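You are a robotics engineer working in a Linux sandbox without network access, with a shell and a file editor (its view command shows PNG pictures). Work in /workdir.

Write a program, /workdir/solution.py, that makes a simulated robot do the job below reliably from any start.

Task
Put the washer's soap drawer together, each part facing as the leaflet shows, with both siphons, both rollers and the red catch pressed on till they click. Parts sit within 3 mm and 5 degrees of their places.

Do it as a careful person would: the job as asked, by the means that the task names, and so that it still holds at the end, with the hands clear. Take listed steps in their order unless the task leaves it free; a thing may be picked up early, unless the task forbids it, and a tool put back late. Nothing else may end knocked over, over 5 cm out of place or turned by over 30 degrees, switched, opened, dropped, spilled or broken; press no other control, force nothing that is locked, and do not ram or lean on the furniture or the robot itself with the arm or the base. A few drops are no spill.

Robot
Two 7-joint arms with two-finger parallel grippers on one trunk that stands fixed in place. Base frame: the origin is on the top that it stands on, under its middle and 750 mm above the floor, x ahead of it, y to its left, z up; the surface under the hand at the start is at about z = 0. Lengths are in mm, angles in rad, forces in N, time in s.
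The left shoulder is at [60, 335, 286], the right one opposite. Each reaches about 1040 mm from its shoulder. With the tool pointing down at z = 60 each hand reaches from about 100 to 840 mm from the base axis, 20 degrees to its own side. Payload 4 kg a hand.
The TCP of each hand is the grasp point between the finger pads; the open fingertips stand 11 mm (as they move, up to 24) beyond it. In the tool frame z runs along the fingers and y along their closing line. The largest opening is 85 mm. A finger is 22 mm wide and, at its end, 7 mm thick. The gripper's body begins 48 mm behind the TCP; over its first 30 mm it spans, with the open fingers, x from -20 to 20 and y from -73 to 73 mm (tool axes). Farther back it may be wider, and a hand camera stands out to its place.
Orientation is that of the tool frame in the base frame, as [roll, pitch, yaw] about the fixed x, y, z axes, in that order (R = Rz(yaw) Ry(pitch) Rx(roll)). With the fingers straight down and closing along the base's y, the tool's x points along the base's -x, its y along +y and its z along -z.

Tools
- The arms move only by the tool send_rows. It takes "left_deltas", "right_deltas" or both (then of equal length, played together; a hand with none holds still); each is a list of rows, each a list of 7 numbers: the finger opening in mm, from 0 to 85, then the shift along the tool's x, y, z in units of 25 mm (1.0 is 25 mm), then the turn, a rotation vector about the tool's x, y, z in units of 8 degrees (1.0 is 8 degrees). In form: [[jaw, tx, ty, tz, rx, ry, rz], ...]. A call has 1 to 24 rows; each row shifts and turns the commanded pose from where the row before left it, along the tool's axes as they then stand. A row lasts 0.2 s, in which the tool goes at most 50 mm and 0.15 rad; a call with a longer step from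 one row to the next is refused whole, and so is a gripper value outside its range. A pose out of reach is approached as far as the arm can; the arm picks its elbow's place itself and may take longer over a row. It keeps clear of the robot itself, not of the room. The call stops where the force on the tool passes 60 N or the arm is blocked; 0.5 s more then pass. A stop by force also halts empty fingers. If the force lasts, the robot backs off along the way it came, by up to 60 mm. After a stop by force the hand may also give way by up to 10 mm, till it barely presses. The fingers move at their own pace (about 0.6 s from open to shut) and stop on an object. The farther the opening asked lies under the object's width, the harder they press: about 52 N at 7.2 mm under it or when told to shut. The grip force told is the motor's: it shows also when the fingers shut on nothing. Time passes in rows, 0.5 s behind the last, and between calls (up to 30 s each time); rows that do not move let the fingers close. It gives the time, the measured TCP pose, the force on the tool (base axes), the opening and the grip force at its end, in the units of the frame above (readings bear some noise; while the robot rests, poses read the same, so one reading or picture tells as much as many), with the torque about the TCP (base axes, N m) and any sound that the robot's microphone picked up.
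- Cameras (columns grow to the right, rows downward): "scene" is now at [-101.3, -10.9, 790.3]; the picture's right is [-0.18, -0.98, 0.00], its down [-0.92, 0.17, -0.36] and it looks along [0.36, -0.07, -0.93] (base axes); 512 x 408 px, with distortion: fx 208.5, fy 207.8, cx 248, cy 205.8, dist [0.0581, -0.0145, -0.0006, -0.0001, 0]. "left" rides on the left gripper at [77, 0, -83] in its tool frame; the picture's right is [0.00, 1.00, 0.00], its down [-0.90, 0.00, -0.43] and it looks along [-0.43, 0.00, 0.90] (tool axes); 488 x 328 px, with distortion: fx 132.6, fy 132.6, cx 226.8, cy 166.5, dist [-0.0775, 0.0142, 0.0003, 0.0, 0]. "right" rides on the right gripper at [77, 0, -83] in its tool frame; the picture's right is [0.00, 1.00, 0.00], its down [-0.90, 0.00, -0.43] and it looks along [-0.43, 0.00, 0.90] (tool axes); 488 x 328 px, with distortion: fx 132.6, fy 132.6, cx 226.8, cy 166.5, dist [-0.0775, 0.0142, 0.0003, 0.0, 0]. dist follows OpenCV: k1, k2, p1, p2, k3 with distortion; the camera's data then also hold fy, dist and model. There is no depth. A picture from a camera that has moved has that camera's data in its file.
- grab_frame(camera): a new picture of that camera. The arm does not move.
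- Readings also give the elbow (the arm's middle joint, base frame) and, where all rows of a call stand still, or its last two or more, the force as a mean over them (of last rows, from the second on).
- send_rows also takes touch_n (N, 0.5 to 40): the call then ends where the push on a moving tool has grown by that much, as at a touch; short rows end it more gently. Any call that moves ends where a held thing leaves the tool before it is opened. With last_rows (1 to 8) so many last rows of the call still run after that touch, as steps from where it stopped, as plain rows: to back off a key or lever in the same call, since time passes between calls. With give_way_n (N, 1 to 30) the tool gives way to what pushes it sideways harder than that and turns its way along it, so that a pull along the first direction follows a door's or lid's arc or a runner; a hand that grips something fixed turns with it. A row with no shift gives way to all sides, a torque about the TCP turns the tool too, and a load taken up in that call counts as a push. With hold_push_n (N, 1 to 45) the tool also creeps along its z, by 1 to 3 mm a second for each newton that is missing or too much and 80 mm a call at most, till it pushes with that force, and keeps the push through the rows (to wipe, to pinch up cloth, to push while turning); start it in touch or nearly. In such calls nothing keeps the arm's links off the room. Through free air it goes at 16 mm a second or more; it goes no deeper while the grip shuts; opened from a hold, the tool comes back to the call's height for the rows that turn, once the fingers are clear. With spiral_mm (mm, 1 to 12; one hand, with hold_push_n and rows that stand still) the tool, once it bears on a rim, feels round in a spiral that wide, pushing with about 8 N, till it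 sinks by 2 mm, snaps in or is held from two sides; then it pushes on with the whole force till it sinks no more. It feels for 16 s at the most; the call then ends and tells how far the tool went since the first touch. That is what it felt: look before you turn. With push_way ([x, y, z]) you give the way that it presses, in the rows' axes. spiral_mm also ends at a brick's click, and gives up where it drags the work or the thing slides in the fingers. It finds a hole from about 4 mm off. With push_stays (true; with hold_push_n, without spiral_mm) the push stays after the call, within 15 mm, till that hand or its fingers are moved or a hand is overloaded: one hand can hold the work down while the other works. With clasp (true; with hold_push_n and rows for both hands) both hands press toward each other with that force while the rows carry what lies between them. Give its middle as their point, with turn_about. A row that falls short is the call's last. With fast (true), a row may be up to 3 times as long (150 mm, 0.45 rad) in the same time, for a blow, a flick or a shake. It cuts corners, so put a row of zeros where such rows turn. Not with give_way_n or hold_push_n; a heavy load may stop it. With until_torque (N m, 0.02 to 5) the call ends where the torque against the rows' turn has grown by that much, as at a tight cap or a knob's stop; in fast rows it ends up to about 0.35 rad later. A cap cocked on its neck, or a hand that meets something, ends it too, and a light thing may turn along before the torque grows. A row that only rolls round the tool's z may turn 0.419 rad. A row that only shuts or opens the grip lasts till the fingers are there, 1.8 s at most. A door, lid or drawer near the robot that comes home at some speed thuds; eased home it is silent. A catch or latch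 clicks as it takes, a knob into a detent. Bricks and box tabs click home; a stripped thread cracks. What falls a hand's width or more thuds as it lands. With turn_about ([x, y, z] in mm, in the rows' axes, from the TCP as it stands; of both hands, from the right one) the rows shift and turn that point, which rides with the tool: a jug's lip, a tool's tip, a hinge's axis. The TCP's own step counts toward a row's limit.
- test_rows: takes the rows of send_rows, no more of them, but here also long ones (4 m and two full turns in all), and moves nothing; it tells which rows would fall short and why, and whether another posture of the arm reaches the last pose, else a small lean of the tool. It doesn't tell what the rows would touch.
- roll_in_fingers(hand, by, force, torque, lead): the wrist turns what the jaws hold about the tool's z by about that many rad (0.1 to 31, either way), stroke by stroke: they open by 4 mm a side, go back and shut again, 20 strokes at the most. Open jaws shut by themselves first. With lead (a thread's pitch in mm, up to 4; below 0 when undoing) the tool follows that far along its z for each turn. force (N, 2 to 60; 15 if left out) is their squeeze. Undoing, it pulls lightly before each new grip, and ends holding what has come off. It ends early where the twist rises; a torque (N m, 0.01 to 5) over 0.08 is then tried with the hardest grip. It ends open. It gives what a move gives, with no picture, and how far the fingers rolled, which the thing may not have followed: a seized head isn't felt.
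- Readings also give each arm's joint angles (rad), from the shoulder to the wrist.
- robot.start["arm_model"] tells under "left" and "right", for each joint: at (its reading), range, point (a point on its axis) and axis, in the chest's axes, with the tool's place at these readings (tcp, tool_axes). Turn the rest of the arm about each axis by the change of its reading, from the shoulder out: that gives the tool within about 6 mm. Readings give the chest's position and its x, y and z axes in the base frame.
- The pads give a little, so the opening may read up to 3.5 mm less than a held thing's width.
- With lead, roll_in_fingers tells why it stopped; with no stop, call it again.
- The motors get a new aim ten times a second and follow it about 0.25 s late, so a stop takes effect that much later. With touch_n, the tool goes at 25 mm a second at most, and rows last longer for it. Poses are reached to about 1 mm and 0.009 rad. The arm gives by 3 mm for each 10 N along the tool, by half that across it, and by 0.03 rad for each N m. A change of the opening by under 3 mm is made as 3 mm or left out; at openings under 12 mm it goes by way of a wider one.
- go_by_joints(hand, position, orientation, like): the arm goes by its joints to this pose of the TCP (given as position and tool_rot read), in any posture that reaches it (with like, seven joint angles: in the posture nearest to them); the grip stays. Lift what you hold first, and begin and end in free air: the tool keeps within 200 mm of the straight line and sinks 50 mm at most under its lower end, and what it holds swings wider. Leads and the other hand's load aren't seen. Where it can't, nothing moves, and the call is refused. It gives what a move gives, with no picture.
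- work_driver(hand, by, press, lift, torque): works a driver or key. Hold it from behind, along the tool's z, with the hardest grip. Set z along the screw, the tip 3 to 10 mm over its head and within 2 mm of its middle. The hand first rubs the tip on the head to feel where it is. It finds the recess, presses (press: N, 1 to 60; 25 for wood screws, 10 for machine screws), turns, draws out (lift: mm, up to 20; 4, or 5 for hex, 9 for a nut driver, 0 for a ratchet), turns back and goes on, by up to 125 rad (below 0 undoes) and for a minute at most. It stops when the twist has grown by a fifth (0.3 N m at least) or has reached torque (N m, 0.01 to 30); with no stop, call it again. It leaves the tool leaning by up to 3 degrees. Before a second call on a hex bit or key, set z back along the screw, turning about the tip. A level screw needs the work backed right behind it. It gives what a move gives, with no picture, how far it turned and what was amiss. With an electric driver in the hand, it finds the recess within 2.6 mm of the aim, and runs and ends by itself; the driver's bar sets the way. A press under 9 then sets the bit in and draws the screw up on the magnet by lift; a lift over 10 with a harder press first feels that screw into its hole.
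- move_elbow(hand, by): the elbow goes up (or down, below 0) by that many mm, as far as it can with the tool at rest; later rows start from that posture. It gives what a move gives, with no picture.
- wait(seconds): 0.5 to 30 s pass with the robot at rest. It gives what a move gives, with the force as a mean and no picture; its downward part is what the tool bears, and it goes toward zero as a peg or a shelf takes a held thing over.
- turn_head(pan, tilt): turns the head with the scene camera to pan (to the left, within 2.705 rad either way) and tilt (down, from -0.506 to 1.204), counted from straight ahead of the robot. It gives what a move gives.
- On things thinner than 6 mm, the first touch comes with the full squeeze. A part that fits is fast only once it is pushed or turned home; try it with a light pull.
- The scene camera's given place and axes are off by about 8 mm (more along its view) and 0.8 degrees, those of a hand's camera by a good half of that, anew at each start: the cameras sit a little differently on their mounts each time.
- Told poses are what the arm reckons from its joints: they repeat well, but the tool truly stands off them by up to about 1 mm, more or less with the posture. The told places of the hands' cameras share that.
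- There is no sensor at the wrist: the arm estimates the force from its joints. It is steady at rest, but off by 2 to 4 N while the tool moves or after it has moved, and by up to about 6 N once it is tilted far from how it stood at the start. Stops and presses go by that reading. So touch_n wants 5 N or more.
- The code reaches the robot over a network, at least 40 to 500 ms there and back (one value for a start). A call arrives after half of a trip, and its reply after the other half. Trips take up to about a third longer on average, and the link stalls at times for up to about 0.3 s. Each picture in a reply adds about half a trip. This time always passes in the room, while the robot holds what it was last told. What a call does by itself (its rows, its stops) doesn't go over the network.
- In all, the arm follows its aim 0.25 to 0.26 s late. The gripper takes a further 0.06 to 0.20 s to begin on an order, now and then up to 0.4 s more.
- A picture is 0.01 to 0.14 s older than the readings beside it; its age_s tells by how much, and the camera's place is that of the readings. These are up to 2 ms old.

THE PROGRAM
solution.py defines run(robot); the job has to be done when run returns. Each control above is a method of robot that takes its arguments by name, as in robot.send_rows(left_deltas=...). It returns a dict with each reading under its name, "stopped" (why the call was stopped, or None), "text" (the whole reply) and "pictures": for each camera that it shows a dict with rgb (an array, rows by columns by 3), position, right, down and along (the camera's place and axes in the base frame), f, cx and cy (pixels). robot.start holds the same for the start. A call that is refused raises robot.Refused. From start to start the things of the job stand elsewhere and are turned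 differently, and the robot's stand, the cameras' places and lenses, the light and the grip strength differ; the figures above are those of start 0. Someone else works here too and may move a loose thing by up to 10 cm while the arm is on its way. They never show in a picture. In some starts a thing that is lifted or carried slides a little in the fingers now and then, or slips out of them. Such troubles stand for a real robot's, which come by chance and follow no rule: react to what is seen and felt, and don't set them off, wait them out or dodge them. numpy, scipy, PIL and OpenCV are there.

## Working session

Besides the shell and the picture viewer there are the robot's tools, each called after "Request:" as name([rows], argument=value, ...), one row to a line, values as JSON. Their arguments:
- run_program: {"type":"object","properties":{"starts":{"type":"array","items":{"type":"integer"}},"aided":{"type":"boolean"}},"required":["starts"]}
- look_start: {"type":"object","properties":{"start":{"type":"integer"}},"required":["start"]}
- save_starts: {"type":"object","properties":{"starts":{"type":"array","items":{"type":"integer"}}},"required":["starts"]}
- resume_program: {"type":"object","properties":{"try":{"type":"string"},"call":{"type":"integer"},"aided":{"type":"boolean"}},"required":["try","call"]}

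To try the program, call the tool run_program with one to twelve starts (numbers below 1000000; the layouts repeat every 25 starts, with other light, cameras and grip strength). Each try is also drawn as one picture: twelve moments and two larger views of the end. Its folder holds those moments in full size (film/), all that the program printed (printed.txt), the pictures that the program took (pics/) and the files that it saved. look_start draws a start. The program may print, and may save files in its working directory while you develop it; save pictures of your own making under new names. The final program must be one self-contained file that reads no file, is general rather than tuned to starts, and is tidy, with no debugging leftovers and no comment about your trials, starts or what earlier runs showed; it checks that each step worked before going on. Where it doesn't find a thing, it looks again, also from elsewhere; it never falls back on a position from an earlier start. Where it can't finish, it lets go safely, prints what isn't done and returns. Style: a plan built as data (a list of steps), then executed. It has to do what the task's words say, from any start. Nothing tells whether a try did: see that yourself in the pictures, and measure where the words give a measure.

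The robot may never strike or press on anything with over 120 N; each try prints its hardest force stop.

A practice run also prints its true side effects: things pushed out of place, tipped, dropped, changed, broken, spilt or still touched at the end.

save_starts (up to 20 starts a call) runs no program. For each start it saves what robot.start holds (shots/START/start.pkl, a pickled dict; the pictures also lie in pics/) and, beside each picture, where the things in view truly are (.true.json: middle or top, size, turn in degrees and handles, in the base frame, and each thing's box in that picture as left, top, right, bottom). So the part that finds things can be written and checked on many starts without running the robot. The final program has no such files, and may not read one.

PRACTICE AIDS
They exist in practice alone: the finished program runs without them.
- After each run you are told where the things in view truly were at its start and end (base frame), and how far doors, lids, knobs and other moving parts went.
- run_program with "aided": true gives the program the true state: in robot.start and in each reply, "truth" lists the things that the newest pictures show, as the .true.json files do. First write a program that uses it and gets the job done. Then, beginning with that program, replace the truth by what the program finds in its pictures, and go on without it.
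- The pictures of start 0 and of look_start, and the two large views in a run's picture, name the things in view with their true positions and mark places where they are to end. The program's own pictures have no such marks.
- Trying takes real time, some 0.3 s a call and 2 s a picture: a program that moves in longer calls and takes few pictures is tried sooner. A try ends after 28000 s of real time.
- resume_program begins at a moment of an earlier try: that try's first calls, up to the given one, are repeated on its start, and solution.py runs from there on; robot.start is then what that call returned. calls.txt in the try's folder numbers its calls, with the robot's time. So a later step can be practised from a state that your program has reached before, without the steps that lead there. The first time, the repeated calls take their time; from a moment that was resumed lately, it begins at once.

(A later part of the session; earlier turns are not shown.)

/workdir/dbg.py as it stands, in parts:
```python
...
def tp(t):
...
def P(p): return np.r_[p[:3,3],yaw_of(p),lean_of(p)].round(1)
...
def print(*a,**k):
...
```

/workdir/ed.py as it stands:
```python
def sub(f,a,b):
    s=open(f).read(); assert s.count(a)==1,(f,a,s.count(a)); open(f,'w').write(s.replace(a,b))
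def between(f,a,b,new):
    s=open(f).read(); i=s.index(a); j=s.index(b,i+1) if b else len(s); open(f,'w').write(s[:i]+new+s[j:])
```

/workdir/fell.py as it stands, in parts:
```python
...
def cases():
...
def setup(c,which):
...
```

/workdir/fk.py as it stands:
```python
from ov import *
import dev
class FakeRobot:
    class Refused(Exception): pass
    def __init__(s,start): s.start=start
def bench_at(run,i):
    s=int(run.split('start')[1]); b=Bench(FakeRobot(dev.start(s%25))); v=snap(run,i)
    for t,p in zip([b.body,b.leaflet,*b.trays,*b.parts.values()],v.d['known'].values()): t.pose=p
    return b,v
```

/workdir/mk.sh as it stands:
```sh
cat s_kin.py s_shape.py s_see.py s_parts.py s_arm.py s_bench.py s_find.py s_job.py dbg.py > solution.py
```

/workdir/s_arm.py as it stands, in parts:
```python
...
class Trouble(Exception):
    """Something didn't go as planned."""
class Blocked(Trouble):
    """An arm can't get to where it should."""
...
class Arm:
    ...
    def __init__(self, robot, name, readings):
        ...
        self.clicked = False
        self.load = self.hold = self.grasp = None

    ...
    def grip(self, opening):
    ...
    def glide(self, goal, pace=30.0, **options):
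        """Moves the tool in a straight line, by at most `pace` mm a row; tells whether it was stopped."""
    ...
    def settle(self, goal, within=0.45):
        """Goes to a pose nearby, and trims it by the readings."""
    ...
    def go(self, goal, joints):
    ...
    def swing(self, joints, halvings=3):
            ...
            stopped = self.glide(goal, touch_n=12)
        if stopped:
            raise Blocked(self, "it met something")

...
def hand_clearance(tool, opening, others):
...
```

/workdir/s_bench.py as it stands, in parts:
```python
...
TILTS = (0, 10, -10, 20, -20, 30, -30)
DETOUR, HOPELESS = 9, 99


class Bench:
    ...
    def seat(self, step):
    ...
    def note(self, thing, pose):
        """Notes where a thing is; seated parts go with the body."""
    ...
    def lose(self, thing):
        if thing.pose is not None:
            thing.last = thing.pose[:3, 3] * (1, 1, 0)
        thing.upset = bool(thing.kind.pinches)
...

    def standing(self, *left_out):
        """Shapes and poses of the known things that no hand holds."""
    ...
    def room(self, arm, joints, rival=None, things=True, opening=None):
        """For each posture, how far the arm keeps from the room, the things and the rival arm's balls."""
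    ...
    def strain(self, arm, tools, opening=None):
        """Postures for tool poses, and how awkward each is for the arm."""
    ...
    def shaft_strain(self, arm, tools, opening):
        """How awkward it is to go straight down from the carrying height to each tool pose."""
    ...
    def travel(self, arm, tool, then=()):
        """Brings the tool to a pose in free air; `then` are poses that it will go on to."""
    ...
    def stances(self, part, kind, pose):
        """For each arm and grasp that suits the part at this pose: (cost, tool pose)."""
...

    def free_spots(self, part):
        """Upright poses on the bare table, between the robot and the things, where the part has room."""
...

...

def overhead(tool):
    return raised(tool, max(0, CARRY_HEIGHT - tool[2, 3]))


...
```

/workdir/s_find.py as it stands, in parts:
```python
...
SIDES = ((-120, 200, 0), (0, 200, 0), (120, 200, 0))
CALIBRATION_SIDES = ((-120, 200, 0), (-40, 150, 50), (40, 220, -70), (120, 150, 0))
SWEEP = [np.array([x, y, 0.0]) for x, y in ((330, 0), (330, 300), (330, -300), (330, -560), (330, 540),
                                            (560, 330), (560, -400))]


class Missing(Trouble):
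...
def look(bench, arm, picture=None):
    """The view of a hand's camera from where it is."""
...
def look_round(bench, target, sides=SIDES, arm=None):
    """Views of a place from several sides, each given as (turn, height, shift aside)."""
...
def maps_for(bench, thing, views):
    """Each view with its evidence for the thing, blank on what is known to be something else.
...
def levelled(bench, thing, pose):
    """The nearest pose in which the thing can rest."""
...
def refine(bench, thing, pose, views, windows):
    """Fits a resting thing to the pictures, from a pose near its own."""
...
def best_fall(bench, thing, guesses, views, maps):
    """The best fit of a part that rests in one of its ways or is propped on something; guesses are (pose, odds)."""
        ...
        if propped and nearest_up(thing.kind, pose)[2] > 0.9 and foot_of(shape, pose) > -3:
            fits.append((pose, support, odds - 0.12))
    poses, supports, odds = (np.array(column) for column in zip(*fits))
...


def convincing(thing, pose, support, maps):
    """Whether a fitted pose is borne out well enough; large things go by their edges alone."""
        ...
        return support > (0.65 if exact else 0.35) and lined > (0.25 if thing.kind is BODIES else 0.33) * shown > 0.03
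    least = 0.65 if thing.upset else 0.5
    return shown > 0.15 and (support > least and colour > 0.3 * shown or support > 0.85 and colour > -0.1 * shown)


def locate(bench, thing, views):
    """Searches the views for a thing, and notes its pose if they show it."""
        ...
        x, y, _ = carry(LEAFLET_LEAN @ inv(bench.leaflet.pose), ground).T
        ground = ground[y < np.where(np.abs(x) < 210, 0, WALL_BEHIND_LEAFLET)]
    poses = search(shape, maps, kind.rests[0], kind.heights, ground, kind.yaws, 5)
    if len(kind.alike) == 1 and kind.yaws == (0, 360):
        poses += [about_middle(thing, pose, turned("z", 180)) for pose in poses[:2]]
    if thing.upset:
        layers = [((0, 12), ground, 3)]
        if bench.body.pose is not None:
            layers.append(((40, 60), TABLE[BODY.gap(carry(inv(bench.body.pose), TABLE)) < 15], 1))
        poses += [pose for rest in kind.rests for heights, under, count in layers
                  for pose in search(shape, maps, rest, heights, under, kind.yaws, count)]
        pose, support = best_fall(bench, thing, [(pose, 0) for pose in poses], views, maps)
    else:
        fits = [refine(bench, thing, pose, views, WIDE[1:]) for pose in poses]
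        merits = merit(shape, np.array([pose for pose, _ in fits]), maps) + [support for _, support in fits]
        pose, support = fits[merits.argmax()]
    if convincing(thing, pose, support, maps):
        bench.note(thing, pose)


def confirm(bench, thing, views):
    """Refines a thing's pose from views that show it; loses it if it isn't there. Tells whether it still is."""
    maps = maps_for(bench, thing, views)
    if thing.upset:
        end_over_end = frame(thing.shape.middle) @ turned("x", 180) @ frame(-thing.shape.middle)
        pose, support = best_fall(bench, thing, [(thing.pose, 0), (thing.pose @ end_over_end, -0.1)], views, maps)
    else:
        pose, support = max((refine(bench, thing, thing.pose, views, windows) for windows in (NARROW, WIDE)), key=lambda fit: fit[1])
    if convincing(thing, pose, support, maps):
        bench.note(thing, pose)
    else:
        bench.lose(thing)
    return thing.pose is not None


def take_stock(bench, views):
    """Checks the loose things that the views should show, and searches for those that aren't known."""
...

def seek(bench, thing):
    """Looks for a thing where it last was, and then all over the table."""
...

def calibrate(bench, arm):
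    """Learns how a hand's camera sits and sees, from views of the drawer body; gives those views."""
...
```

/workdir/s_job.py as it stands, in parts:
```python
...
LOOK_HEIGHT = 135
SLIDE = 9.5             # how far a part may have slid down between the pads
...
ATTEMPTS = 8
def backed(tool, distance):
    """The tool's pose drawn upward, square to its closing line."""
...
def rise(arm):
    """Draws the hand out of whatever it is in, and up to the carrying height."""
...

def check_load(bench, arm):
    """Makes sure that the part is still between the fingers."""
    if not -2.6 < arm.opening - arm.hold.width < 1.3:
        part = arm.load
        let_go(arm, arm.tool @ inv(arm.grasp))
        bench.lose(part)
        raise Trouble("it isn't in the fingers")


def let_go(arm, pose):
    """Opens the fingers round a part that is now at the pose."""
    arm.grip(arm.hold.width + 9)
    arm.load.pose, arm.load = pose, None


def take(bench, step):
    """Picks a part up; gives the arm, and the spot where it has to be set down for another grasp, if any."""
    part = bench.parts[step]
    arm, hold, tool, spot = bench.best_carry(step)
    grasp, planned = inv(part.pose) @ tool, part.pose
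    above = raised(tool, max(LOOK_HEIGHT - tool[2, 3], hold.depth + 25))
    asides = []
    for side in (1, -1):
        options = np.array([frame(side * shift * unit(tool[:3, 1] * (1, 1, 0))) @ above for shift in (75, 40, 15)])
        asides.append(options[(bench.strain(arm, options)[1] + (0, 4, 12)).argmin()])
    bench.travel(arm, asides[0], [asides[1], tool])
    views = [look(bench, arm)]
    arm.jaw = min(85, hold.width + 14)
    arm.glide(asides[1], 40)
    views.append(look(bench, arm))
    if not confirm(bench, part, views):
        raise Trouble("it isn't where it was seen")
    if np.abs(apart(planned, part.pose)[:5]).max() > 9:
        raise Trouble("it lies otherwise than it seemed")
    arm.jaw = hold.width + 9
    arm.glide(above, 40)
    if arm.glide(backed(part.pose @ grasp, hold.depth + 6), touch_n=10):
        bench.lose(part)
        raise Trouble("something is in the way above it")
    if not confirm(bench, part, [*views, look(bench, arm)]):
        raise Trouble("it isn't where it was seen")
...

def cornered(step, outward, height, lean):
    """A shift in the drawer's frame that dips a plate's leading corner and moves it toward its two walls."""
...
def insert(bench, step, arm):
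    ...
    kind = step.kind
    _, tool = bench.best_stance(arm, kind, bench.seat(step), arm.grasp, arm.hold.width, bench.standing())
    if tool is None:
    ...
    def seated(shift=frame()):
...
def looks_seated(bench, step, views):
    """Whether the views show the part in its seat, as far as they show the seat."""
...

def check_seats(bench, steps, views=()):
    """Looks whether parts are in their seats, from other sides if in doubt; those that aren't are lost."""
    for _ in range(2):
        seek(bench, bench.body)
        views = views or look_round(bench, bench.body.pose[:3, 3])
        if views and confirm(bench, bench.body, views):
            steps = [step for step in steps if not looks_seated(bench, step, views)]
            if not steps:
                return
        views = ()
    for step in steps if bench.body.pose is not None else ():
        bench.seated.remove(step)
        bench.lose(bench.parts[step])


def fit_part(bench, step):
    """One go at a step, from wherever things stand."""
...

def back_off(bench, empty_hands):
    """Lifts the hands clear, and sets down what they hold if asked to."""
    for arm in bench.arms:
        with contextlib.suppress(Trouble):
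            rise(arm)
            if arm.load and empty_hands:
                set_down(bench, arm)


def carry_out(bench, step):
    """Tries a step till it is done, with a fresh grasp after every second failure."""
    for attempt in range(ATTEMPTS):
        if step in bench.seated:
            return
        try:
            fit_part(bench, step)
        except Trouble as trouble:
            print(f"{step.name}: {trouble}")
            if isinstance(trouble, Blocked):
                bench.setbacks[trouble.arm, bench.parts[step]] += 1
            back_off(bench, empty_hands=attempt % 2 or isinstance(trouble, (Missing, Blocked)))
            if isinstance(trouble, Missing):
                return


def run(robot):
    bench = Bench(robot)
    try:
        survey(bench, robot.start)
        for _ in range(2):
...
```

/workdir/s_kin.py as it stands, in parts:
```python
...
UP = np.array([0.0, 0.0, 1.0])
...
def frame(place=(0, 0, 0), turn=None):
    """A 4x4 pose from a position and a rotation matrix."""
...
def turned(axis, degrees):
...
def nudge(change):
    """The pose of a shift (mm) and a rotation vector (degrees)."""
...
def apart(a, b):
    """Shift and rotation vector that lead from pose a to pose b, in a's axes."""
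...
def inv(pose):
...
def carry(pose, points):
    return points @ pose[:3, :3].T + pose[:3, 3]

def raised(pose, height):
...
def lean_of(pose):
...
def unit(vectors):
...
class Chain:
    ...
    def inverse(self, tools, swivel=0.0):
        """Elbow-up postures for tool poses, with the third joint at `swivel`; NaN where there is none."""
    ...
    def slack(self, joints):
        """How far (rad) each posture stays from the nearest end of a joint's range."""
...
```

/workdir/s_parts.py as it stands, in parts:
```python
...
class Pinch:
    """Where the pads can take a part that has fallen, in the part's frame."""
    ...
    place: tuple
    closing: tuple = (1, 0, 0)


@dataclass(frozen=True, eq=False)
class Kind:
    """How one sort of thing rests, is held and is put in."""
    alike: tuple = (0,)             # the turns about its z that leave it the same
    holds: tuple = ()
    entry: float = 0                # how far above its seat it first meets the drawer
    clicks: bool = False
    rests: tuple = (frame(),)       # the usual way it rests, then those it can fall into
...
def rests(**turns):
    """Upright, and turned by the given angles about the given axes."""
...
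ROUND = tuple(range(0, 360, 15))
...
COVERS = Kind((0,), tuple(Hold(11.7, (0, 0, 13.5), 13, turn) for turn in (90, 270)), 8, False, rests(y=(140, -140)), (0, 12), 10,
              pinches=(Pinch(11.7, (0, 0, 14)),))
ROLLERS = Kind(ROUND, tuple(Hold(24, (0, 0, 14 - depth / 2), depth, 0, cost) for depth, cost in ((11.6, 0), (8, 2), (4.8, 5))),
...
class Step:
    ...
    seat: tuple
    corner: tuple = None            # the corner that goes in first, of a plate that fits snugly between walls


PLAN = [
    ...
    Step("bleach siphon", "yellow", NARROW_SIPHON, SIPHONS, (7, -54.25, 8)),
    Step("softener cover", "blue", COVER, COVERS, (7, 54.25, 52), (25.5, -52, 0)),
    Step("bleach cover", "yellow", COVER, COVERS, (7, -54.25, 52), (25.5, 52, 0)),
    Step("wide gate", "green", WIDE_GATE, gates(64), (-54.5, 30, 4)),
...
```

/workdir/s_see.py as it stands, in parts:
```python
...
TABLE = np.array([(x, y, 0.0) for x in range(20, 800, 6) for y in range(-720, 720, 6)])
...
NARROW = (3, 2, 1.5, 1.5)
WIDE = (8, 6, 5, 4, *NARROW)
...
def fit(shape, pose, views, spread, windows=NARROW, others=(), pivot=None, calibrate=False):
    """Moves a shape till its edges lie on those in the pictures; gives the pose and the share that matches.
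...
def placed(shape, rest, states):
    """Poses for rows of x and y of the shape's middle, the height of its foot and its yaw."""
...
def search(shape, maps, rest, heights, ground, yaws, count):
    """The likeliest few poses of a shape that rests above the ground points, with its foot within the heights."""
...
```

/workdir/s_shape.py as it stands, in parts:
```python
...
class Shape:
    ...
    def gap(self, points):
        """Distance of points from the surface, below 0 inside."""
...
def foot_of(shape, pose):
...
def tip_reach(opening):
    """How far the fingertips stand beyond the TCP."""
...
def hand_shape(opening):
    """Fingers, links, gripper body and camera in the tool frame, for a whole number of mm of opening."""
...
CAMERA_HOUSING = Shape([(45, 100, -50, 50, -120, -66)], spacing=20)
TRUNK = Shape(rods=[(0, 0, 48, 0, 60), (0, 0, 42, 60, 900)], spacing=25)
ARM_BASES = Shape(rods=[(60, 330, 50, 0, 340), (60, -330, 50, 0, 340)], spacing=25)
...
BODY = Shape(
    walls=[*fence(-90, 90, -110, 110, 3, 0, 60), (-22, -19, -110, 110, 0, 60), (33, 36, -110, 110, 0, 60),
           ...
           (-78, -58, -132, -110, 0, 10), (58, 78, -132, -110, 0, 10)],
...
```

```bash
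cd /workdir && grep spray runs/014_start21/log.txt | cut -c1-200; python - <<'EOF'
from ed import *
# ---- parts
sub('s_parts.py','pinches=(Pinch(11.7, (0, 0, 14)),))','pinches=(Pinch(11.7, (0, 0, 14)), Pinch(25.6, (0, 0, 14), (0, 1, 0))))')
sub('s_parts.py','''    corner: tuple = None            # the corner that goes in first, of a plate that fits snugly between walls
''','''    corner: tuple = None            # the corner that goes in first, of a plate that fits snugly between walls
    over: str = None                # the part that has to be in before, since this one covers its seat
''')
sub('s_parts.py','(25.5, -52, 0)),','(25.5, -52, 0), "softener siphon"),')
sub('s_parts.py','(25.5, 52, 0)),','(25.5, 52, 0), "bleach siphon"),')
sub('s_parts.py','''    closing: tuple = (1, 0, 0)

''','''    closing: tuple = (1, 0, 0)

    def tool(self, pose, side, tilt, dip):
        """The tool's pose on the part, leaning by `tilt`, with the pads' lowest corners `dip` under the place."""
        closing = side * pose[:3, :3] @ self.closing
        down = unit(closing[2] * closing - UP)
        tool = frame(carry(pose, self.place) + dip * down, np.c_[np.cross(closing, down), closing, down]) @ turned("y", tilt)
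        return tool @ frame((11 * np.sign(tilt), 0, -tip_reach(self.width)))

''')
sub('s_kin.py','    return points @ pose[:3, :3].T + pose[:3, 3]','    return np.asarray(points) @ pose[:3, :3].T + pose[:3, 3]')
# ---- arm
sub('s_arm.py','self.load = self.hold = self.grasp = None','self.load = self.width = self.grasp = None')
# ---- bench
between('s_bench.py','    def free_spots(','def overhead(','''    def work_area(self):
        """The outline of the table's part that lies between the robot and the things."""
        corners = [carry(thing.pose, thing.shape.points) for thing in (self.body, self.leaflet, *self.trays) if thing.pose is not None]
        corners = np.concatenate([*corners, ARM_BASES.points])
        return cv2.convexHull(corners[corners[:, 2] < 10, :2].astype(np.float32))

    def free_spots(self, part, rest=frame()):
        """Poses on the bare table of the work area, where the part has room to rest in that way."""
        area, outline = self.work_area(), part.shape.points[::max(1, len(part.shape.points) // 40)]
        spots = placed(part.shape, rest, np.array([(x, y, 0.0, yaw) for x in range(100, 600, 35) for y in range(-600, 600, 35)
                                                   for yaw in range(0, 360, 30) if cv2.pointPolygonTest(area, (x, y), True) > 40]))
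        for shape, pose in [*self.standing(part), (TRUNK, frame()), (ARM_BASES, frame())]:
            local = inv(pose) @ spots
            points = outline @ local[:, :3, :3].transpose(0, 2, 1) + local[:, None, :3, 3]
            beyond = np.maximum(shape.points.min(0) - points, points - shape.points.max(0))
            spots = spots[(shape.gap(points) if shape is ARM_BASES else beyond.max(-1)).min(1) > 22]
        return spots

    def best_spot(self, arm, part, spots, grasp, width, onward=0):
        """The spot where it is easiest to let go of the part, given what each costs from there on: (cost, spot)."""
        others, costs = self.standing(part), self.shaft_strain(arm, spots @ grasp, width + 8) + onward
        for k in np.argsort(costs)[:40]:
            if costs[k] < HOPELESS and hand_clearance(raised(spots[k] @ grasp, 5), width + 14, others) > 2:
                return costs[k], spots[k]
        return HOPELESS, None

    def costs_on(self, stances, spots):
        """For each spot, the cheapest of the few best stances when it is used there too: costs, and their keys."""
        keys = sorted(stances, key=lambda key: stances[key][0])[:4]
        costs = np.array([stances[arm, hold, tilt][0] + self.shaft_strain(arm, spots @ hold.grasp(tilt), hold.width + 8)
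                          for arm, hold, tilt in keys])
        return costs.min(0), [keys[k] for k in costs.argmin(0)]

    def best_carry(self, step):
        """How to take a part that stands as usual, to its seat or to a spot where the grasp is changed; or None."""
        part, kind = self.parts[step], step.kind
        taking, putting = self.stances(part, kind, part.pose), self.stances(part, kind, self.seat(step))
        ways = [(taking[key][0] + putting[key][0], key, None) for key in taking if key in putting]
        if min((way[0] for way in ways), default=HOPELESS) > DETOUR and taking and putting:
            ways += self.detours(part, taking, putting)
        if not ways:
            return None
        _, key, spot = min(ways, key=lambda way: way[0])
        return Carry(key[0], key[1].width, taking[key][1], spot)

    def detours(self, part, taking, putting):
        """Ways that change the grasp on a free spot of the table: (cost, first grasp, spot)."""
        spots, others = self.free_spots(part), self.standing(part)
        legs = [self.costs_on(stances, spots) for stances in (taking, putting)]
        totals = legs[0][0] + legs[1][0]
        for k in np.argsort(totals)[:60]:
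            if totals[k] < HOPELESS and all(hand_clearance(spots[k] @ hold.grasp(tilt), hold.width + 14, others) > 1.5
                                            for _, hold, tilt in (keys[k] for _, keys in legs)):
                return [(DETOUR + totals[k], legs[0][1][k], spots[k])]
        return []

    def pinch_options(self, part):
        """Grasps with a level closing line, and rests they can bring a part to: (cost, arm, pinch, way, rest's index)."""
        kind, ways, options = part.kind, [], []
        for pinch, turn, side, tilt in itertools.product(kind.pinches, kind.alike, (1, -1), PINCH_TILTS):
            pose = part.pose @ turned("z", turn)
            if abs(pose[2, :3] @ pinch.closing) < (0.14 if kind.alike is ROUND and pinch.closing[0] else 0.3):
                ways.append((pinch, (pose, side, tilt)))
        tools = np.array([pinch.tool(*way, DIPS[0]) for pinch, way in ways]).reshape(-1, 4, 4)
        for arm in self.arms if ways else ():
            for (pinch, way), tool, cost in zip(ways, tools, self.shaft_strain(arm, tools, 30)):
                for k, rest in enumerate(kind.rests):
                    then = rest @ inv(way[0]) @ tool
                    tilts = 180 - np.array([lean_of(tool), lean_of(then)])
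                    if cost < HOPELESS and abs(then[2, 1]) < 0.05 and tilts[1] < 63:
                        options.append((cost + 6 * self.setbacks[arm, part] + ((tilts / 30) ** 2).sum() + lean_of(rest) / 3,
                                        arm, pinch, way, k))
        return sorted(options, key=lambda option: option[0])

    def best_turn(self, step):
        """How to bring a part that lies anyhow to a free spot, as near to upright as the hand can turn it; or None."""
        part, others = self.parts[step], self.standing(self.parts[step])
        spots = [self.free_spots(part, rest) for rest in step.kind.rests]
        putting = self.stances(part, step.kind, self.seat(step))
        onward = self.costs_on(putting, spots[0])[0] / 2 if putting else 0
        found = []
        for cost, arm, pinch, way, k in self.pinch_options(part):
            if len(found) >= 6:
                break
            tools = (pinch.tool(*way, dip) for dip in DIPS)
            tool = next((tool for tool in tools if hand_clearance(raised(tool, 1.5), pinch.width, others) > 1.5), None)
            if tool is None or hand_clearance(raised(tool, 1.5), pinch.width + 9, [*others, (part.shape, part.pose)]) < 1.3:
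                continue
            grasp, rest = inv(way[0]) @ tool, step.kind.rests[k]
            if hand_clearance(raised(rest, 5 - foot_of(part.shape, rest)) @ grasp, pinch.width, []) > 2:
                more, spot = self.best_spot(arm, part, spots[k], grasp, pinch.width, 0 if k else onward)
                if spot is not None:
                    found.append((cost + more, Carry(arm, pinch.width, tool, spot @ inv(way[0]) @ part.pose)))
        return min(found, key=lambda option: option[0], default=(0, None))[1]


''')
sub('s_bench.py','''DETOUR, HOPELESS = 9, 99
''','''PINCH_TILTS = (0, 30, -30, 45, -45, 60, -60)
DIPS = (7, 5, 3.3, 1.8)
DETOUR, HOPELESS = 9, 99

# An arm, the width of its hold, its tool's pose on the part, and where it sets the part down (None: in its seat).
Carry = collections.namedtuple("Carry", "arm width tool spot")
''')
# ---- find
sub('s_find.py','''        ground = ground[y < np.where(np.abs(x) < 210, 0, WALL_BEHIND_LEAFLET)]
''','''        ground = ground[y < np.where(np.abs(x) < 210, 0, WALL_BEHIND_LEAFLET)]
    if kind.holds and all(tray.pose is not None for tray in bench.trays):
        area = bench.work_area()
        ground = ground[[cv2.pointPolygonTest(area, (x, y), True) > -STRAY for x, y, _ in ground]]
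''')
sub('s_find.py','''        layers = [((0, 12), ground, 3)]
        if bench.body.pose is not None:
            layers.append(((40, 60), TABLE[BODY.gap(carry(inv(bench.body.pose), TABLE)) < 15], 1))
''','''        layers = [((0, 12), ground, 3)]
        if bench.body.pose is not None:
            layers.append(((40, 60), TABLE[(np.abs(carry(inv(bench.body.pose), TABLE)) < (105, 105, 1)).all(1)], 2))
''')
sub('s_find.py','''        pose, support = best_fall(bench, thing, [(pose, 0) for pose in poses], views, maps)
''','''        guesses = [(pose, 0) for pose in poses] + ([] if thing.pose is None else [(thing.pose, 0.1)])
        pose, support = best_fall(bench, thing, guesses, views, maps)
''')
sub('s_find.py','''        pose, support = fits[merits.argmax()]
    if convincing(thing, pose, support, maps):
        bench.note(thing, pose)
''','''        pose, support = fits[merits.argmax()]
    if convincing(thing, pose, support, maps):
        bench.note(thing, pose)
    elif thing.upset:
        bench.lose(thing)
''')
between('s_find.py','    maps = maps_for(bench, thing, views)\n    if thing.upset:\n        end_over','def take_stock(','''    pose, support = max((refine(bench, thing, thing.pose, views, windows) for windows in (NARROW, WIDE)), key=lambda fit: fit[1])
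    if convincing(thing, pose, support, maps_for(bench, thing, views)):
        bench.note(thing, pose)
    else:
        bench.lose(thing)
    return thing.pose is not None


''')
sub('s_find.py','odds - 0.12','odds - 0.2')
sub('s_find.py','least = 0.65 if thing.upset else 0.5','least = 0.5 if not thing.upset else 0.8 if thing.colour in ("grey", "slate") else 0.6')
sub('s_find.py','''        if thing.pose is not None:
            points = carry(thing.pose, thing.shape.points)''','''        if thing.pose is not None and not thing.upset:
            points = carry(thing.pose, thing.shape.points)''')
sub('s_find.py','''def calibrate(''','''def size_up(bench, part):
    """Looks closely at how a part lies that may have fallen, and whether that is as usual."""
    kind, views = part.kind, look_round(bench, carry(part.pose, part.shape.middle) * (1, 1, 0), CLOSE_SIDES)
    if views:
        take_stock(bench, views)
        locate(bench, part, views)
    if part.pose is not None and lean_of(part.pose) < kind.lean + 3 and foot_of(part.shape, part.pose) < kind.heights[1] + 2.5:
        part.upset = False
        part.pose = levelled(bench, part, part.pose)


def calibrate(''')
sub('s_find.py','CALIBRATION_SIDES =','CLOSE_SIDES = ((-120, 165, 0), (0, 165, 0), (120, 165, 0))\nCALIBRATION_SIDES =')
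sub('s_find.py','''(560, 330), (560, -400))]
''','''(560, 330), (560, -400))]
STRAY = 130             # how far outside the work area a part is looked for
''')
# ---- job
between('s_job.py','def check_load(','def cornered(','''def check_load(bench, arm):
    """Makes sure that the part is still between the fingers."""
    if not -2.6 < arm.opening - arm.width < 1.3:
        part = arm.load
        let_go(arm, arm.tool @ inv(arm.grasp))
        bench.lose(part)
        raise Trouble("it isn't in the fingers")


def let_go(arm, pose):
    """Opens the fingers round a part that is now at the pose."""
    arm.grip(arm.width + 9)
    arm.load.pose, arm.load = pose, None


def overlap(part, way):
    """How far the fingertips go down past the part's top."""
    return carry(part.pose, part.shape.points)[:, 2].max() - foot_of(hand_shape(round(way.width)), way.tool)


def hover(bench, part, way, tool):
    """Brings the opened fingers down to just above the part."""
    way.arm.jaw = way.width + 9
    if way.arm.glide(backed(tool, overlap(part, way) + 6), touch_n=10):
        bench.lose(part)
        raise Trouble("something is in the way above it")


def sight(bench, part, way):
    """Comes down on a standing part by way of views from both sides and from close by; gives the tool's pose on it."""
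    arm, tool, planned = way.arm, way.tool, part.pose
    grasp = inv(planned) @ tool
    above = raised(tool, max(LOOK_HEIGHT - tool[2, 3], overlap(part, way) + 25))
    asides = []
    for side in (1, -1):
        options = np.array([frame(side * shift * unit(tool[:3, 1] * (1, 1, 0))) @ above for shift in (75, 40, 15)])
        asides.append(options[(bench.strain(arm, options)[1] + (0, 4, 12)).argmin()])
    bench.travel(arm, asides[0], [asides[1], tool])
    views = [look(bench, arm)]
    arm.jaw = min(85, way.width + 14)
    arm.glide(asides[1], 40)
    views.append(look(bench, arm))
    if not confirm(bench, part, views):
        raise Trouble("it isn't where it was seen")
    if np.abs(apart(planned, part.pose)[:5]).max() > 9:
        raise Trouble("it lies otherwise than it seemed")
    arm.jaw = way.width + 9
    arm.glide(above, 40)
    hover(bench, part, way, part.pose @ grasp)
    if not confirm(bench, part, [*views, look(bench, arm)]):
        raise Trouble("it isn't where it was seen")
    return part.pose @ grasp


def take(bench, part, way):
    """Picks a part up."""
    arm, tool, grasp = way.arm, way.tool, inv(part.pose) @ way.tool
    if part.upset:
        bench.travel(arm, overhead(tool), [tool])
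        hover(bench, part, way, tool)
    else:
        tool = sight(bench, part, way)
    if arm.glide(tool, 10, touch_n=8) and np.linalg.norm(apart(arm.tool, tool)[:3]) > 2.5:
        bench.lose(part)
        raise Trouble("the fingers don't get round it")
    arm.settle(tool, 0.7)
    arm.grip(0)
    arm.load, arm.width, arm.grasp = part, way.width, grasp @ nudge(apart(tool, arm.tool) * (1, 0, 1, 0, 1, 0))
    check_load(bench, arm)
    rise(arm)
    check_load(bench, arm)


def set_down(bench, arm, spot=None):
    """Lowers the held part onto a free spot of the table and lets go."""
    part = arm.load
    if spot is None:
        rest = levelled(bench, part, arm.tool @ inv(arm.grasp)) if part.upset else frame()
        _, spot = bench.best_spot(arm, part, bench.free_spots(part, rest), arm.grasp, arm.width)
    if spot is None:
        raise Trouble("there is no room to set it down")
    tool = spot @ arm.grasp
    bench.travel(arm, overhead(tool), [tool])
    check_load(bench, arm)
    arm.glide(raised(tool, SLIDE + 6), touch_n=10)
    arm.glide(raised(tool, -4), 5, touch_n=6)
    let_go(arm, spot)
    rise(arm)


def fetch(bench, step):
    """Gets a part into a hand that can bring it to its seat, by way of the table if need be; gives that arm."""
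    part = bench.parts[step]
    for _ in range(5):
        seek(bench, part)
        if part.upset:
            size_up(bench, part)
        if part.pose is None:
            continue
        way = None if part.upset else bench.best_carry(step)
        if way is None:
            part.upset = True
            way = bench.best_turn(step)
        if way is None:
            raise Trouble("no hand can take it as it lies")
        take(bench, part, way)
        if way.spot is None:
            return way.arm
        set_down(bench, way.arm, way.spot)
    raise Trouble("no grasp suits its seat")


''')
sub('s_job.py','arm.grasp, arm.hold.width, bench.standing()','arm.grasp, arm.width, bench.standing()')
between('s_job.py','def check_seats(','def fit_part(','''def check_seats(bench, steps, views=()):
    """Looks whether parts are in their seats, from other sides if in doubt; those that aren't are lost."""
    for _ in range(2):
        seek(bench, bench.body)
        views = views or look_round(bench, bench.body.pose[:3, 3])
        if views and confirm(bench, bench.body, views):
            steps = [step for step in steps if not looks_seated(bench, step, views)]
            if not steps:
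                return
        views = ()
    for step in steps if bench.body.pose is not None else ():
        bench.seated.remove(step)
        bench.lose(bench.parts[step])


''')
between('s_job.py','def back_off(','def run(','''def back_off(bench, empty_hands):
    """Lifts the hands clear, and sets down what they still hold if asked to, or if it isn't held for its seat."""
    for arm in bench.arms:
        with contextlib.suppress(Trouble):
            if arm.load:
                check_load(bench, arm)
        with contextlib.suppress(Trouble):
            rise(arm)
            if arm.load and (empty_hands or arm.load.upset):
                set_down(bench, arm)


def carry_out(bench, step):
    """Tries a step till it is done, with a fresh grasp after every second failure."""
    for attempt in range(ATTEMPTS):
        if step in bench.seated or step.over not in (None, *(done.name for done in bench.seated)):
            return
        try:
            fit_part(bench, step)
        except Trouble as trouble:
            print(f"{step.name}: {trouble}")
            if isinstance(trouble, Blocked):
                bench.setbacks[trouble.arm, bench.parts[step]] += 1
            back_off(bench, empty_hands=attempt % 2 or isinstance(trouble, (Missing, Blocked)))
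            if isinstance(trouble, Missing):
                return


''')
sub('s_arm.py','''        if stopped:
            raise Blocked(self, "it met something")''','''        if stopped and self.load and self.opening < self.width - 2.6:
            raise Trouble("it has slipped out of the fingers")
        if stopped:
            raise Blocked(self, "it met something")''')
EOF
cat > f6.py <<'EOF'
from fell import *
import sys,ov
part=int(sys.argv[1]); pat=sys.argv[2] if len(sys.argv)>2 else ''
SKIP=[('5',n) for n in('wide gate','right roller','release catch','front panel')]
for k,c in enumerate([c for c in cases() if re.search(pat,c[0][9:]+' '+c[1]) and (c[0][9:],c[1]) not in SKIP and 1<c[6] and not('roller' in c[1] and c[6]==180)]):
    if k%2!=part: continue
    line=f"{c[0][9:]:>2} {c[1][:14]:14} t{c[6]:3d} z{c[5][2]:3.0f}"; t0=time.time()
    bench,step,thing,views,t=setup(c,'near') or setup(c,'far'); thing.pose=None; thing.upset=True
    if 'roller' in c[1]:
        o=[u for u in views[0].d['truth'] if 'roller' in u['name'] and np.linalg.norm(u['centre']-c[5])>9]
        for p in bench.parts.values():
            if p is not thing and 'roller' in p.name and p.pose is None and o: p.pose=tp(o[0])
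    locate(bench,thing,views)
    if thing.pose is None: print(line,'not found',flush=True); continue
    line+=f" d{np.linalg.norm(carry(thing.pose,thing.shape.middle)-t['centre']):5.1f} lean {lean_of(thing.pose):3.0f} {time.time()-t0:.0f}s"; t0=time.time()
    w=bench.best_turn(step)
    if w is None: print(line,'NO WAY',len(bench.pinch_options(thing)),f"{time.time()-t0:.0f}s",flush=True); continue
    g=inv(thing.pose)@w.tool; e=w.spot@g
    print(line,f"{w.arm.name[0]} w{w.width} tilt {180-lean_of(w.tool):.0f} cam {w.tool[2,0]:.1f} low {foot_of(hand_shape(round(w.width)),w.tool):.1f} -> lean {lean_of(w.spot):.0f} tilt {180-lean_of(e):.0f} low {foot_of(hand_shape(round(w.width)),e):.1f} cam {foot_of(CAMERA_HOUSING,e):.0f} at {w.spot[:3,3].round()} {time.time()-t0:.0f}s",flush=True)
EOF
time (OMP_NUM_THREADS=1 python f6.py 0 > f1a.txt 2>&1 & OMP_NUM_THREADS=1 python f6.py 1 > f1b.txt 2>&1; wait); cat f1a.txt f1b.txt | sort -k2,3 -s
```

```text
[440 c108]   ~~MOVED spray bottle [500.0, -535.0, 7.0] -90.0 0 -> [556.0, -538.0, -101.0] -82.0 91 [-133.0, -68.0]
 5 bleach cover   t  5 z 21 d  1.4 lean   5 8s r w11.7 tilt 2 cam 0.0 low 16.9 -> lean 0 tilt 5 low 6.1 cam 100 at [380.  30.   0.] 1s
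12 bleach siphon  t 90 z 10 d  1.2 lean  90 6s l w18.8 tilt 0 cam 0.0 low 2.4 -> lean 90 tilt 0 low 2.4 cam 92 at [355.  48.   9.] 2s
 6 bleach siphon  t 90 z 10 d  0.8 lean  90 6s r w40 tilt 0 cam -0.0 low 2.4 -> lean 90 tilt 0 low 2.4 cam 90 at [380.  45.   9.] 2s
 1 bleach siphon  t 90 z 10 d  0.9 lean  90 7s l w40 tilt 30 cam -0.5 low 2.4 -> lean 90 tilt 0 low 3.3 cam 91 at [370.  82.   9.] 3s
 0 front panel    t 90 z 78 d  1.4 lean  90 11s r w16 tilt 45 cam -0.7 low 82.4 -> lean 0 tilt 45 low 24.5 cam 128 at [345.  55.   0.] 1s
11 front panel    t 90 z 60 d  1.6 lean  90 11s NO WAY 52 1s
 8 front panel    t 49 z 38 not found
 1 front panel    t  2 z 45 d  0.8 lean   2 10s r w17.8 tilt 1 cam 0.0 low 62.5 -> lean 0 tilt 2 low 54.6 cam 146 at [179. -10.  -0.] 1s
12 front panel    t 90 z 60 not found
 3 front panel    t  4 z 44 d  0.4 lean   5 9s r w17.8 tilt 2 cam 0.0 low 61.8 -> lean 0 tilt 4 low 54.2 cam 137 at [310.  75.   0.] 1s
 6 front panel    t 98 z 24 d  1.0 lean  98 10s l w16 tilt 30 cam -0.5 low 28.4 -> lean 90 tilt 38 low 23.7 cam 40 at [167. 118.  29.] 1s
 5 left roller    t 90 z 12 not found
11 left roller    t 90 z 12 d  0.3 lean  90 5s NO WAY 0 2s
 1 narrow gate    t 90 z  2 d  1.4 lean  90 4s NO WAY 10 1s
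11 narrow gate    t 90 z  2 d  0.4 lean  90 4s r w50 tilt 60 cam 0.9 low 0.2 -> lean 90 tilt 60 low 0.2 cam 92 at [205. 237.   2.] 1s
 0 narrow gate    t 90 z  2 d  1.6 lean  90 5s r w26 tilt 30 cam 0.5 low 0.2 -> lean 0 tilt 60 low 48.9 cam 17 at [415. -40.   0.] 1s
12 narrow gate    t 94 z  5 d  3.1 lean  90 5s r w26 tilt 30 cam -0.5 low 0.2 -> lean 0 tilt 60 low 48.9 cam 142 at [310. 135.   0.] 1s
 3 narrow gate    t 84 z 18 d  1.2 lean  83 4s l w50 tilt 46 cam -0.7 low 4.9 -> lean 0 tilt 38 low 23.7 cam 126 at [345.  65.   0.] 1s
 5 narrow gate    t 90 z  4 d  2.8 lean  90 4s l w50 tilt 0 cam 0.0 low 0.2 -> lean 90 tilt 0 low 0.2 cam 87 at [ 291. -317.    2.] 1s
 8 narrow gate    t 98 z  8 d  1.5 lean  99 4s l w26 tilt 45 cam 0.7 low 0.0 -> lean 0 tilt 54 low 50.6 cam 32 at [275.  30.   0.] 1s
 1 release catch  t 56 z  7 d  0.7 lean  56 10s NO WAY 36 1s
12 release catch  t 90 z 12 d  1.3 lean  90 10s l w27.6 tilt 0 cam 0.0 low 5.0 -> lean 90 tilt 0 low 5.0 cam 94 at [328.  64.  12.] 1s
 3 release catch  t 90 z 12 d  0.9 lean  90 10s NO WAY 30 1s
 6 release catch  t 56 z  7 d  0.4 lean  56 9s r w24 tilt 0 cam -0.0 low 9.2 -> lean 0 tilt 56 low 7.0 cam 103 at [178. 100.   0.] 1s
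11 release catch  t 90 z 12 d  0.7 lean  90 10s r w27.6 tilt 45 cam 0.7 low 5.0 -> lean 0 tilt 45 low 11.5 cam 12 at [415.  73.   0.] 2s
 8 release catch  t 90 z 12 d  0.6 lean  90 9s r w27.6 tilt 0 cam 0.0 low 5.0 -> lean 90 tilt 0 low 5.0 cam 94 at [318. 150.  12.] 1s
11 right roller   t 21 z 15 d  0.7 lean  21 4s r w24 tilt 6 cam 0.0 low 9.2 -> lean 0 tilt 20 low 0.6 cam 104 at [415.  65.   0.] 3s
 8 right roller   t 90 z 12 not found
 1 right roller   t141 z 13 d  6.1 lean   0 5s NO WAY 247 3s
 1 softener cover t 12 z 21 d  1.1 lean  12 8s l w11.7 tilt 0 cam 0.0 low 16.9 -> lean 0 tilt 12 low 4.9 cam 104 at [380.  65.   0.] 1s
11 softener cover t140 z 12 d  0.4 lean 140 7s NO WAY 17 1s
12 softener cover t140 z 12 d  1.0 lean 140 7s NO WAY 19 1s
 5 softener cover t  3 z 24 d  1.0 lean   3 7s r w11.7 tilt 1 cam 0.0 low 19.7 -> lean 0 tilt 3 low 6.5 cam 99 at [380.  30.   0.] 1s
11 softener sipho t 90 z  9 d  0.8 lean  90 6s r w18.8 tilt 0 cam 0.0 low 2.4 -> lean 90 tilt 0 low 2.4 cam 92 at [460.  82.   9.] 4s
 5 softener sipho t180 z 24 d  1.2 lean 180 7s NO WAY 934 9s
12 softener sipho t 90 z 10 d  0.8 lean  90 7s r w40 tilt 0 cam 0.0 low 2.4 -> lean 90 tilt 0 low 2.4 cam 90 at [328. 145.   9.] 3s
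 6 softener sipho t 90 z 14 d  0.7 lean  90 6s NO WAY 233 4s
 0 wide gate      t 90 z  2 d  0.8 lean  90 5s r w64 tilt 30 cam -0.5 low 0.2 -> lean 0 tilt 60 low 18.9 cam 109 at [240. 100.   0.] 1s
12 wide gate      t 90 z  2 d  1.1 lean  90 5s r w64 tilt 45 cam 0.7 low 0.2 -> lean 90 tilt 45 low 0.2 cam 99 at [132. 119.   2.] 1s
 3 wide gate      t 90 z 62 d  2.0 lean  91 5s r w64 tilt 45 cam 0.7 low 57.6 -> lean 0 tilt 46 low 22.2 cam 16 at [415.  65.   0.] 1s
 8 wide gate      t 90 z  2 d  1.4 lean  90 5s NO WAY 30 1s
 1 wide gate      t 99 z 10 d  1.4 lean 100 5s l w64 tilt 31 cam 0.5 low 1.1 -> lean 90 tilt 20 low 0.2 cam 98 at [132. -40.   2.] 1s
 6 wide gate      t 90 z  6 d  4.1 lean  90 5s NO WAY 48 1s
real	3m8.881s
user	5m50.038s
sys	0m4.847s
```

```bash
cd /workdir && cat > f7.py <<'EOF'
from fell import *
import sys,ov,os
cache=pickle.load(open('f7.pkl','rb')) if os.path.exists('f7.pkl') else {}
def located(c):
    bench,step,thing,views,t=setup(c,'near') or setup(c,'far'); thing.pose=None; thing.upset=True
    if 'roller' in c[1]:
        o=[u for u in views[0].d['truth'] if 'roller' in u['name'] and np.linalg.norm(u['centre']-c[5])>9]
        for p in bench.parts.values():
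            if p is not thing and 'roller' in p.name and p.pose is None and o: p.pose=tp(o[0])
    key=c[0]+c[1]
    if key not in cache:
        locate(bench,thing,views); cache[key]=thing.pose; pickle.dump(cache,open('f7.pkl','wb'))
    thing.pose=cache[key]
    return bench,step,thing,views,t
if __name__=='__main__':
  for pat in sys.argv[1:]:
    c=[c for c in cases() if re.fullmatch(pat,c[0][9:]+' '+c[1])][0]
    b,step,part,views,t=located(c); kind=part.kind; others=b.standing(part)
    print(pat,P(part.pose).round(),'top dir',part.pose[:3,2].round(1))
    pinch=kind.pinches[0 if 'catch' not in pat or c[6]==56 else 1]
    turn=min(kind.alike,key=lambda a:abs((part.pose@turned('z',a))[2,:3]@pinch.closing)); pose=part.pose@turned('z',turn)
    for side,tilt in itertools.product((1,-1),PINCH_TILTS):
        tool=pinch.tool(pose,side,tilt,1.8 if 'gate' in pat else 7); up=-tool[:3,2]@pose[:3,2]
        if tilt and up<0: continue
        J=[a.chain.inverse(tool)[0] for a in b.arms]
        print(f" side {side:2} tilt {tilt:3} strain",[round(float(b.shaft_strain(a,tool[None],30)[0]),1) for a in b.arms],'slack',[round(float(a.chain.slack(j)),2) for a,j in zip(b.arms,J)],'room',[round(float(b.room(a,j[None],things=False,opening=30)[0])) for a,j in zip(b.arms,J)],'clear',[(i,round(g)) for i,o in enumerate([*others,(part.shape,part.pose)]) if (g:=hand_clearance(raised(tool,1.5),pinch.width+9,[o]))<1.3][:3])
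  print(b.arms[0].chain.limits.T)
EOF
OMP_NUM_THREADS=1 python f7.py "12 softener siphon" "8 wide gate" "1 narrow gate" "11 left roller" "3 release catch" "1 release catch"
```

```text
12 softener siphon [409. 177.   9. 112.  90.] top dir [0.9 0.4 0. ]
 side  1 tilt   0 strain [3.9, 3.9] slack [0.48, 0.49] room [15, 15] clear []
 side  1 tilt  30 strain [99.0, 99.0] slack [0.27, -9.0] room [1, -999] clear [(1, -1)]
 side  1 tilt  45 strain [99.0, 99.0] slack [0.22, -9.0] room [-47, -999] clear [(1, 0)]
 side  1 tilt  60 strain [99.0, 99.0] slack [0.22, -9.0] room [-99, -999] clear [(1, -1)]
 side -1 tilt   0 strain [5.7, 5.7] slack [0.48, 1.03] room [7, 7] clear []
 side -1 tilt -30 strain [99.0, 99.0] slack [0.91, -9.0] room [1, -999] clear [(1, -1)]
 side -1 tilt -45 strain [99.0, 99.0] slack [0.6, -9.0] room [-47, -999] clear [(1, 0)]
 side -1 tilt -60 strain [99.0, 99.0] slack [0.28, -9.0] room [-99, -999] clear [(0, -28), (1, -28), (2, -28)]
8 wide gate [314.  28.   2.  92.  90.] top dir [1. 0. 0.]
 side  1 tilt   0 strain [0.0, 0.0] slack [0.58, 0.74] room [75, 75] clear [(0, -1)]
 side  1 tilt  30 strain [0.0, 0.0] slack [0.32, 0.38] room [51, 51] clear [(0, -5)]
 side  1 tilt  45 strain [99.0, 99.0] slack [0.28, 0.35] room [-20, -20] clear [(0, -9)]
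 side  1 tilt  60 strain [99.0, 99.0] slack [0.26, 0.11] room [-42, -42] clear [(0, -9), (1, -1)]
 side -1 tilt   0 strain [0.3, 0.3] slack [0.58, 0.74] room [40, 40] clear [(0, -1)]
 side -1 tilt -30 strain [99.0, 99.0] slack [0.91, 0.81] room [-16, -16] clear [(0, -5), (1, -1)]
 side -1 tilt -45 strain [99.0, 99.0] slack [0.58, 0.46] room [-35, -35] clear [(0, -9), (1, -2), (2, -2)]
 side -1 tilt -60 strain [99.0, 99.0] slack [0.26, 0.11] room [-42, -42] clear [(0, -34), (1, -34), (2, -34)]
1 narrow gate [453.  47.   2. 171.  90.] top dir [0.2 1.  0. ]
 side  1 tilt   0 strain [6.2, 6.2] slack [0.75, 0.53] room [5, 5] clear [(1, -1)]
 side  1 tilt  30 strain [6.1, 99.0] slack [0.62, 0.31] room [6, 6] clear [(1, -1)]
 side  1 tilt  45 strain [99.0, 99.0] slack [0.33, -9.0] room [-3, -999] clear [(1, -1)]
 side  1 tilt  60 strain [99.0, 99.0] slack [0.16, -9.0] room [-14, -999] clear [(1, -1)]
 side -1 tilt   0 strain [6.2, 6.2] slack [0.75, 1.18] room [5, 5] clear [(1, -1)]
 side -1 tilt -30 strain [6.1, 99.0] slack [0.62, 0.31] room [6, 6] clear [(1, -1)]
 side -1 tilt -45 strain [99.0, 99.0] slack [0.63, -9.0] room [-3, -999] clear [(0, 0), (1, -1), (2, 0)]
 side -1 tilt -60 strain [99.0, 99.0] slack [0.7, -9.0] room [-14, -999] clear [(0, -32), (1, -32), (2, -32)]
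11 left roller [ 523. -172.   12.    1.   90.] top dir [ 0. -1.  0.]
 side  1 tilt   0 strain [99.0, 99.0] slack [0.63, 0.82] room [-6, -6] clear [(1, -1)]
 side  1 tilt  30 strain [99.0, 99.0] slack [-9.0, 0.74] room [-999, -5] clear [(1, -1)]
 side  1 tilt  45 strain [99.0, 99.0] slack [-9.0, 0.45] room [-999, -10] clear [(1, -1)]
 side  1 tilt  60 strain [99.0, 99.0] slack [-9.0, 0.29] room [-999, -19] clear [(1, -1)]
 side -1 tilt   0 strain [99.0, 99.0] slack [0.67, 0.82] room [-6, -6] clear [(1, -1)]
 side -1 tilt -30 strain [99.0, 99.0] slack [-9.0, 0.74] room [-999, -8] clear [(1, -1)]
 side -1 tilt -45 strain [99.0, 99.0] slack [-9.0, 0.78] room [-999, -25] clear [(1, -1), (2, -1)]
 side -1 tilt -60 strain [99.0, 99.0] slack [-9.0, 0.85] room [-999, -26] clear [(0, -26), (1, -26), (2, -26)]
3 release catch [ 356. -222.   12.   73.   90.] top dir [0.3 1.  0. ]
 side  1 tilt   0 strain [0.0, 0.6] slack [1.07, 0.32] room [78, 78] clear [(0, -1)]
 side  1 tilt  30 strain [0.0, 0.1] slack [0.94, 0.25] room [73, 73] clear [(0, -1)]
 side  1 tilt  45 strain [0.0, 0.5] slack [0.61, 0.19] room [62, 62] clear [(0, -1), (7, -3)]
 side  1 tilt  60 strain [0.0, 0.7] slack [0.27, 0.17] room [49, 49] clear [(0, -1), (5, -5), (7, -1)]
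 side -1 tilt   0 strain [0.0, 0.6] slack [0.74, 0.32] room [78, 78] clear [(0, -1)]
 side -1 tilt -30 strain [0.0, 0.0] slack [0.94, 0.7] room [52, 52] clear [(0, -15), (5, -4), (7, -1)]
 side -1 tilt -45 strain [1.2, 1.2] slack [0.82, 0.77] room [30, 30] clear [(0, -1), (5, -17), (7, -22)]
 side -1 tilt -60 strain [3.7, 3.7] slack [0.79, 0.47] room [15, 15] clear [(0, -26), (1, -26), (2, -26)]
1 release catch [ 371. -286.    5.  165.   56.] top dir [0.2 0.8 0.6]
 side  1 tilt   0 strain [0.5, 0.9] slack [0.75, 0.26] room [85, 85] clear [(0, -7)]
 side  1 tilt  30 strain [0.0, 0.0] slack [1.15, 0.29] room [81, 81] clear [(0, -7)]
 side  1 tilt -30 strain [99.0, 1.0] slack [-9.0, 0.15] room [-999, 89] clear [(0, -7)]
 side  1 tilt  45 strain [0.0, 0.4] slack [0.81, 0.2] room [70, 70] clear [(0, -7)]
 side  1 tilt  60 strain [0.0, 0.9] slack [0.39, 0.16] room [57, 57] clear [(0, -7)]
 side -1 tilt   0 strain [0.5, 0.9] slack [0.65, 0.26] room [85, 85] clear [(0, -7)]
 side -1 tilt  30 strain [99.0, 1.8] slack [-9.0, 0.1] room [-999, 89] clear [(0, -7)]
 side -1 tilt -30 strain [0.0, 0.0] slack [1.15, 0.55] room [61, 61] clear [(0, -12)]
 side -1 tilt -45 strain [0.3, 0.3] slack [0.99, 0.74] room [39, 39] clear [(0, -19)]
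 side -1 tilt -60 strain [2.1, 2.1] slack [0.92, 0.62] room [24, 24] clear [(0, -22), (1, -22), (2, -22)]
[[-3.05 -2.2  -3.05  0.03 -3.05 -2.04 -3.05]
 [ 3.05  2.2   3.05  2.53  3.05  2.04  3.05]]
```

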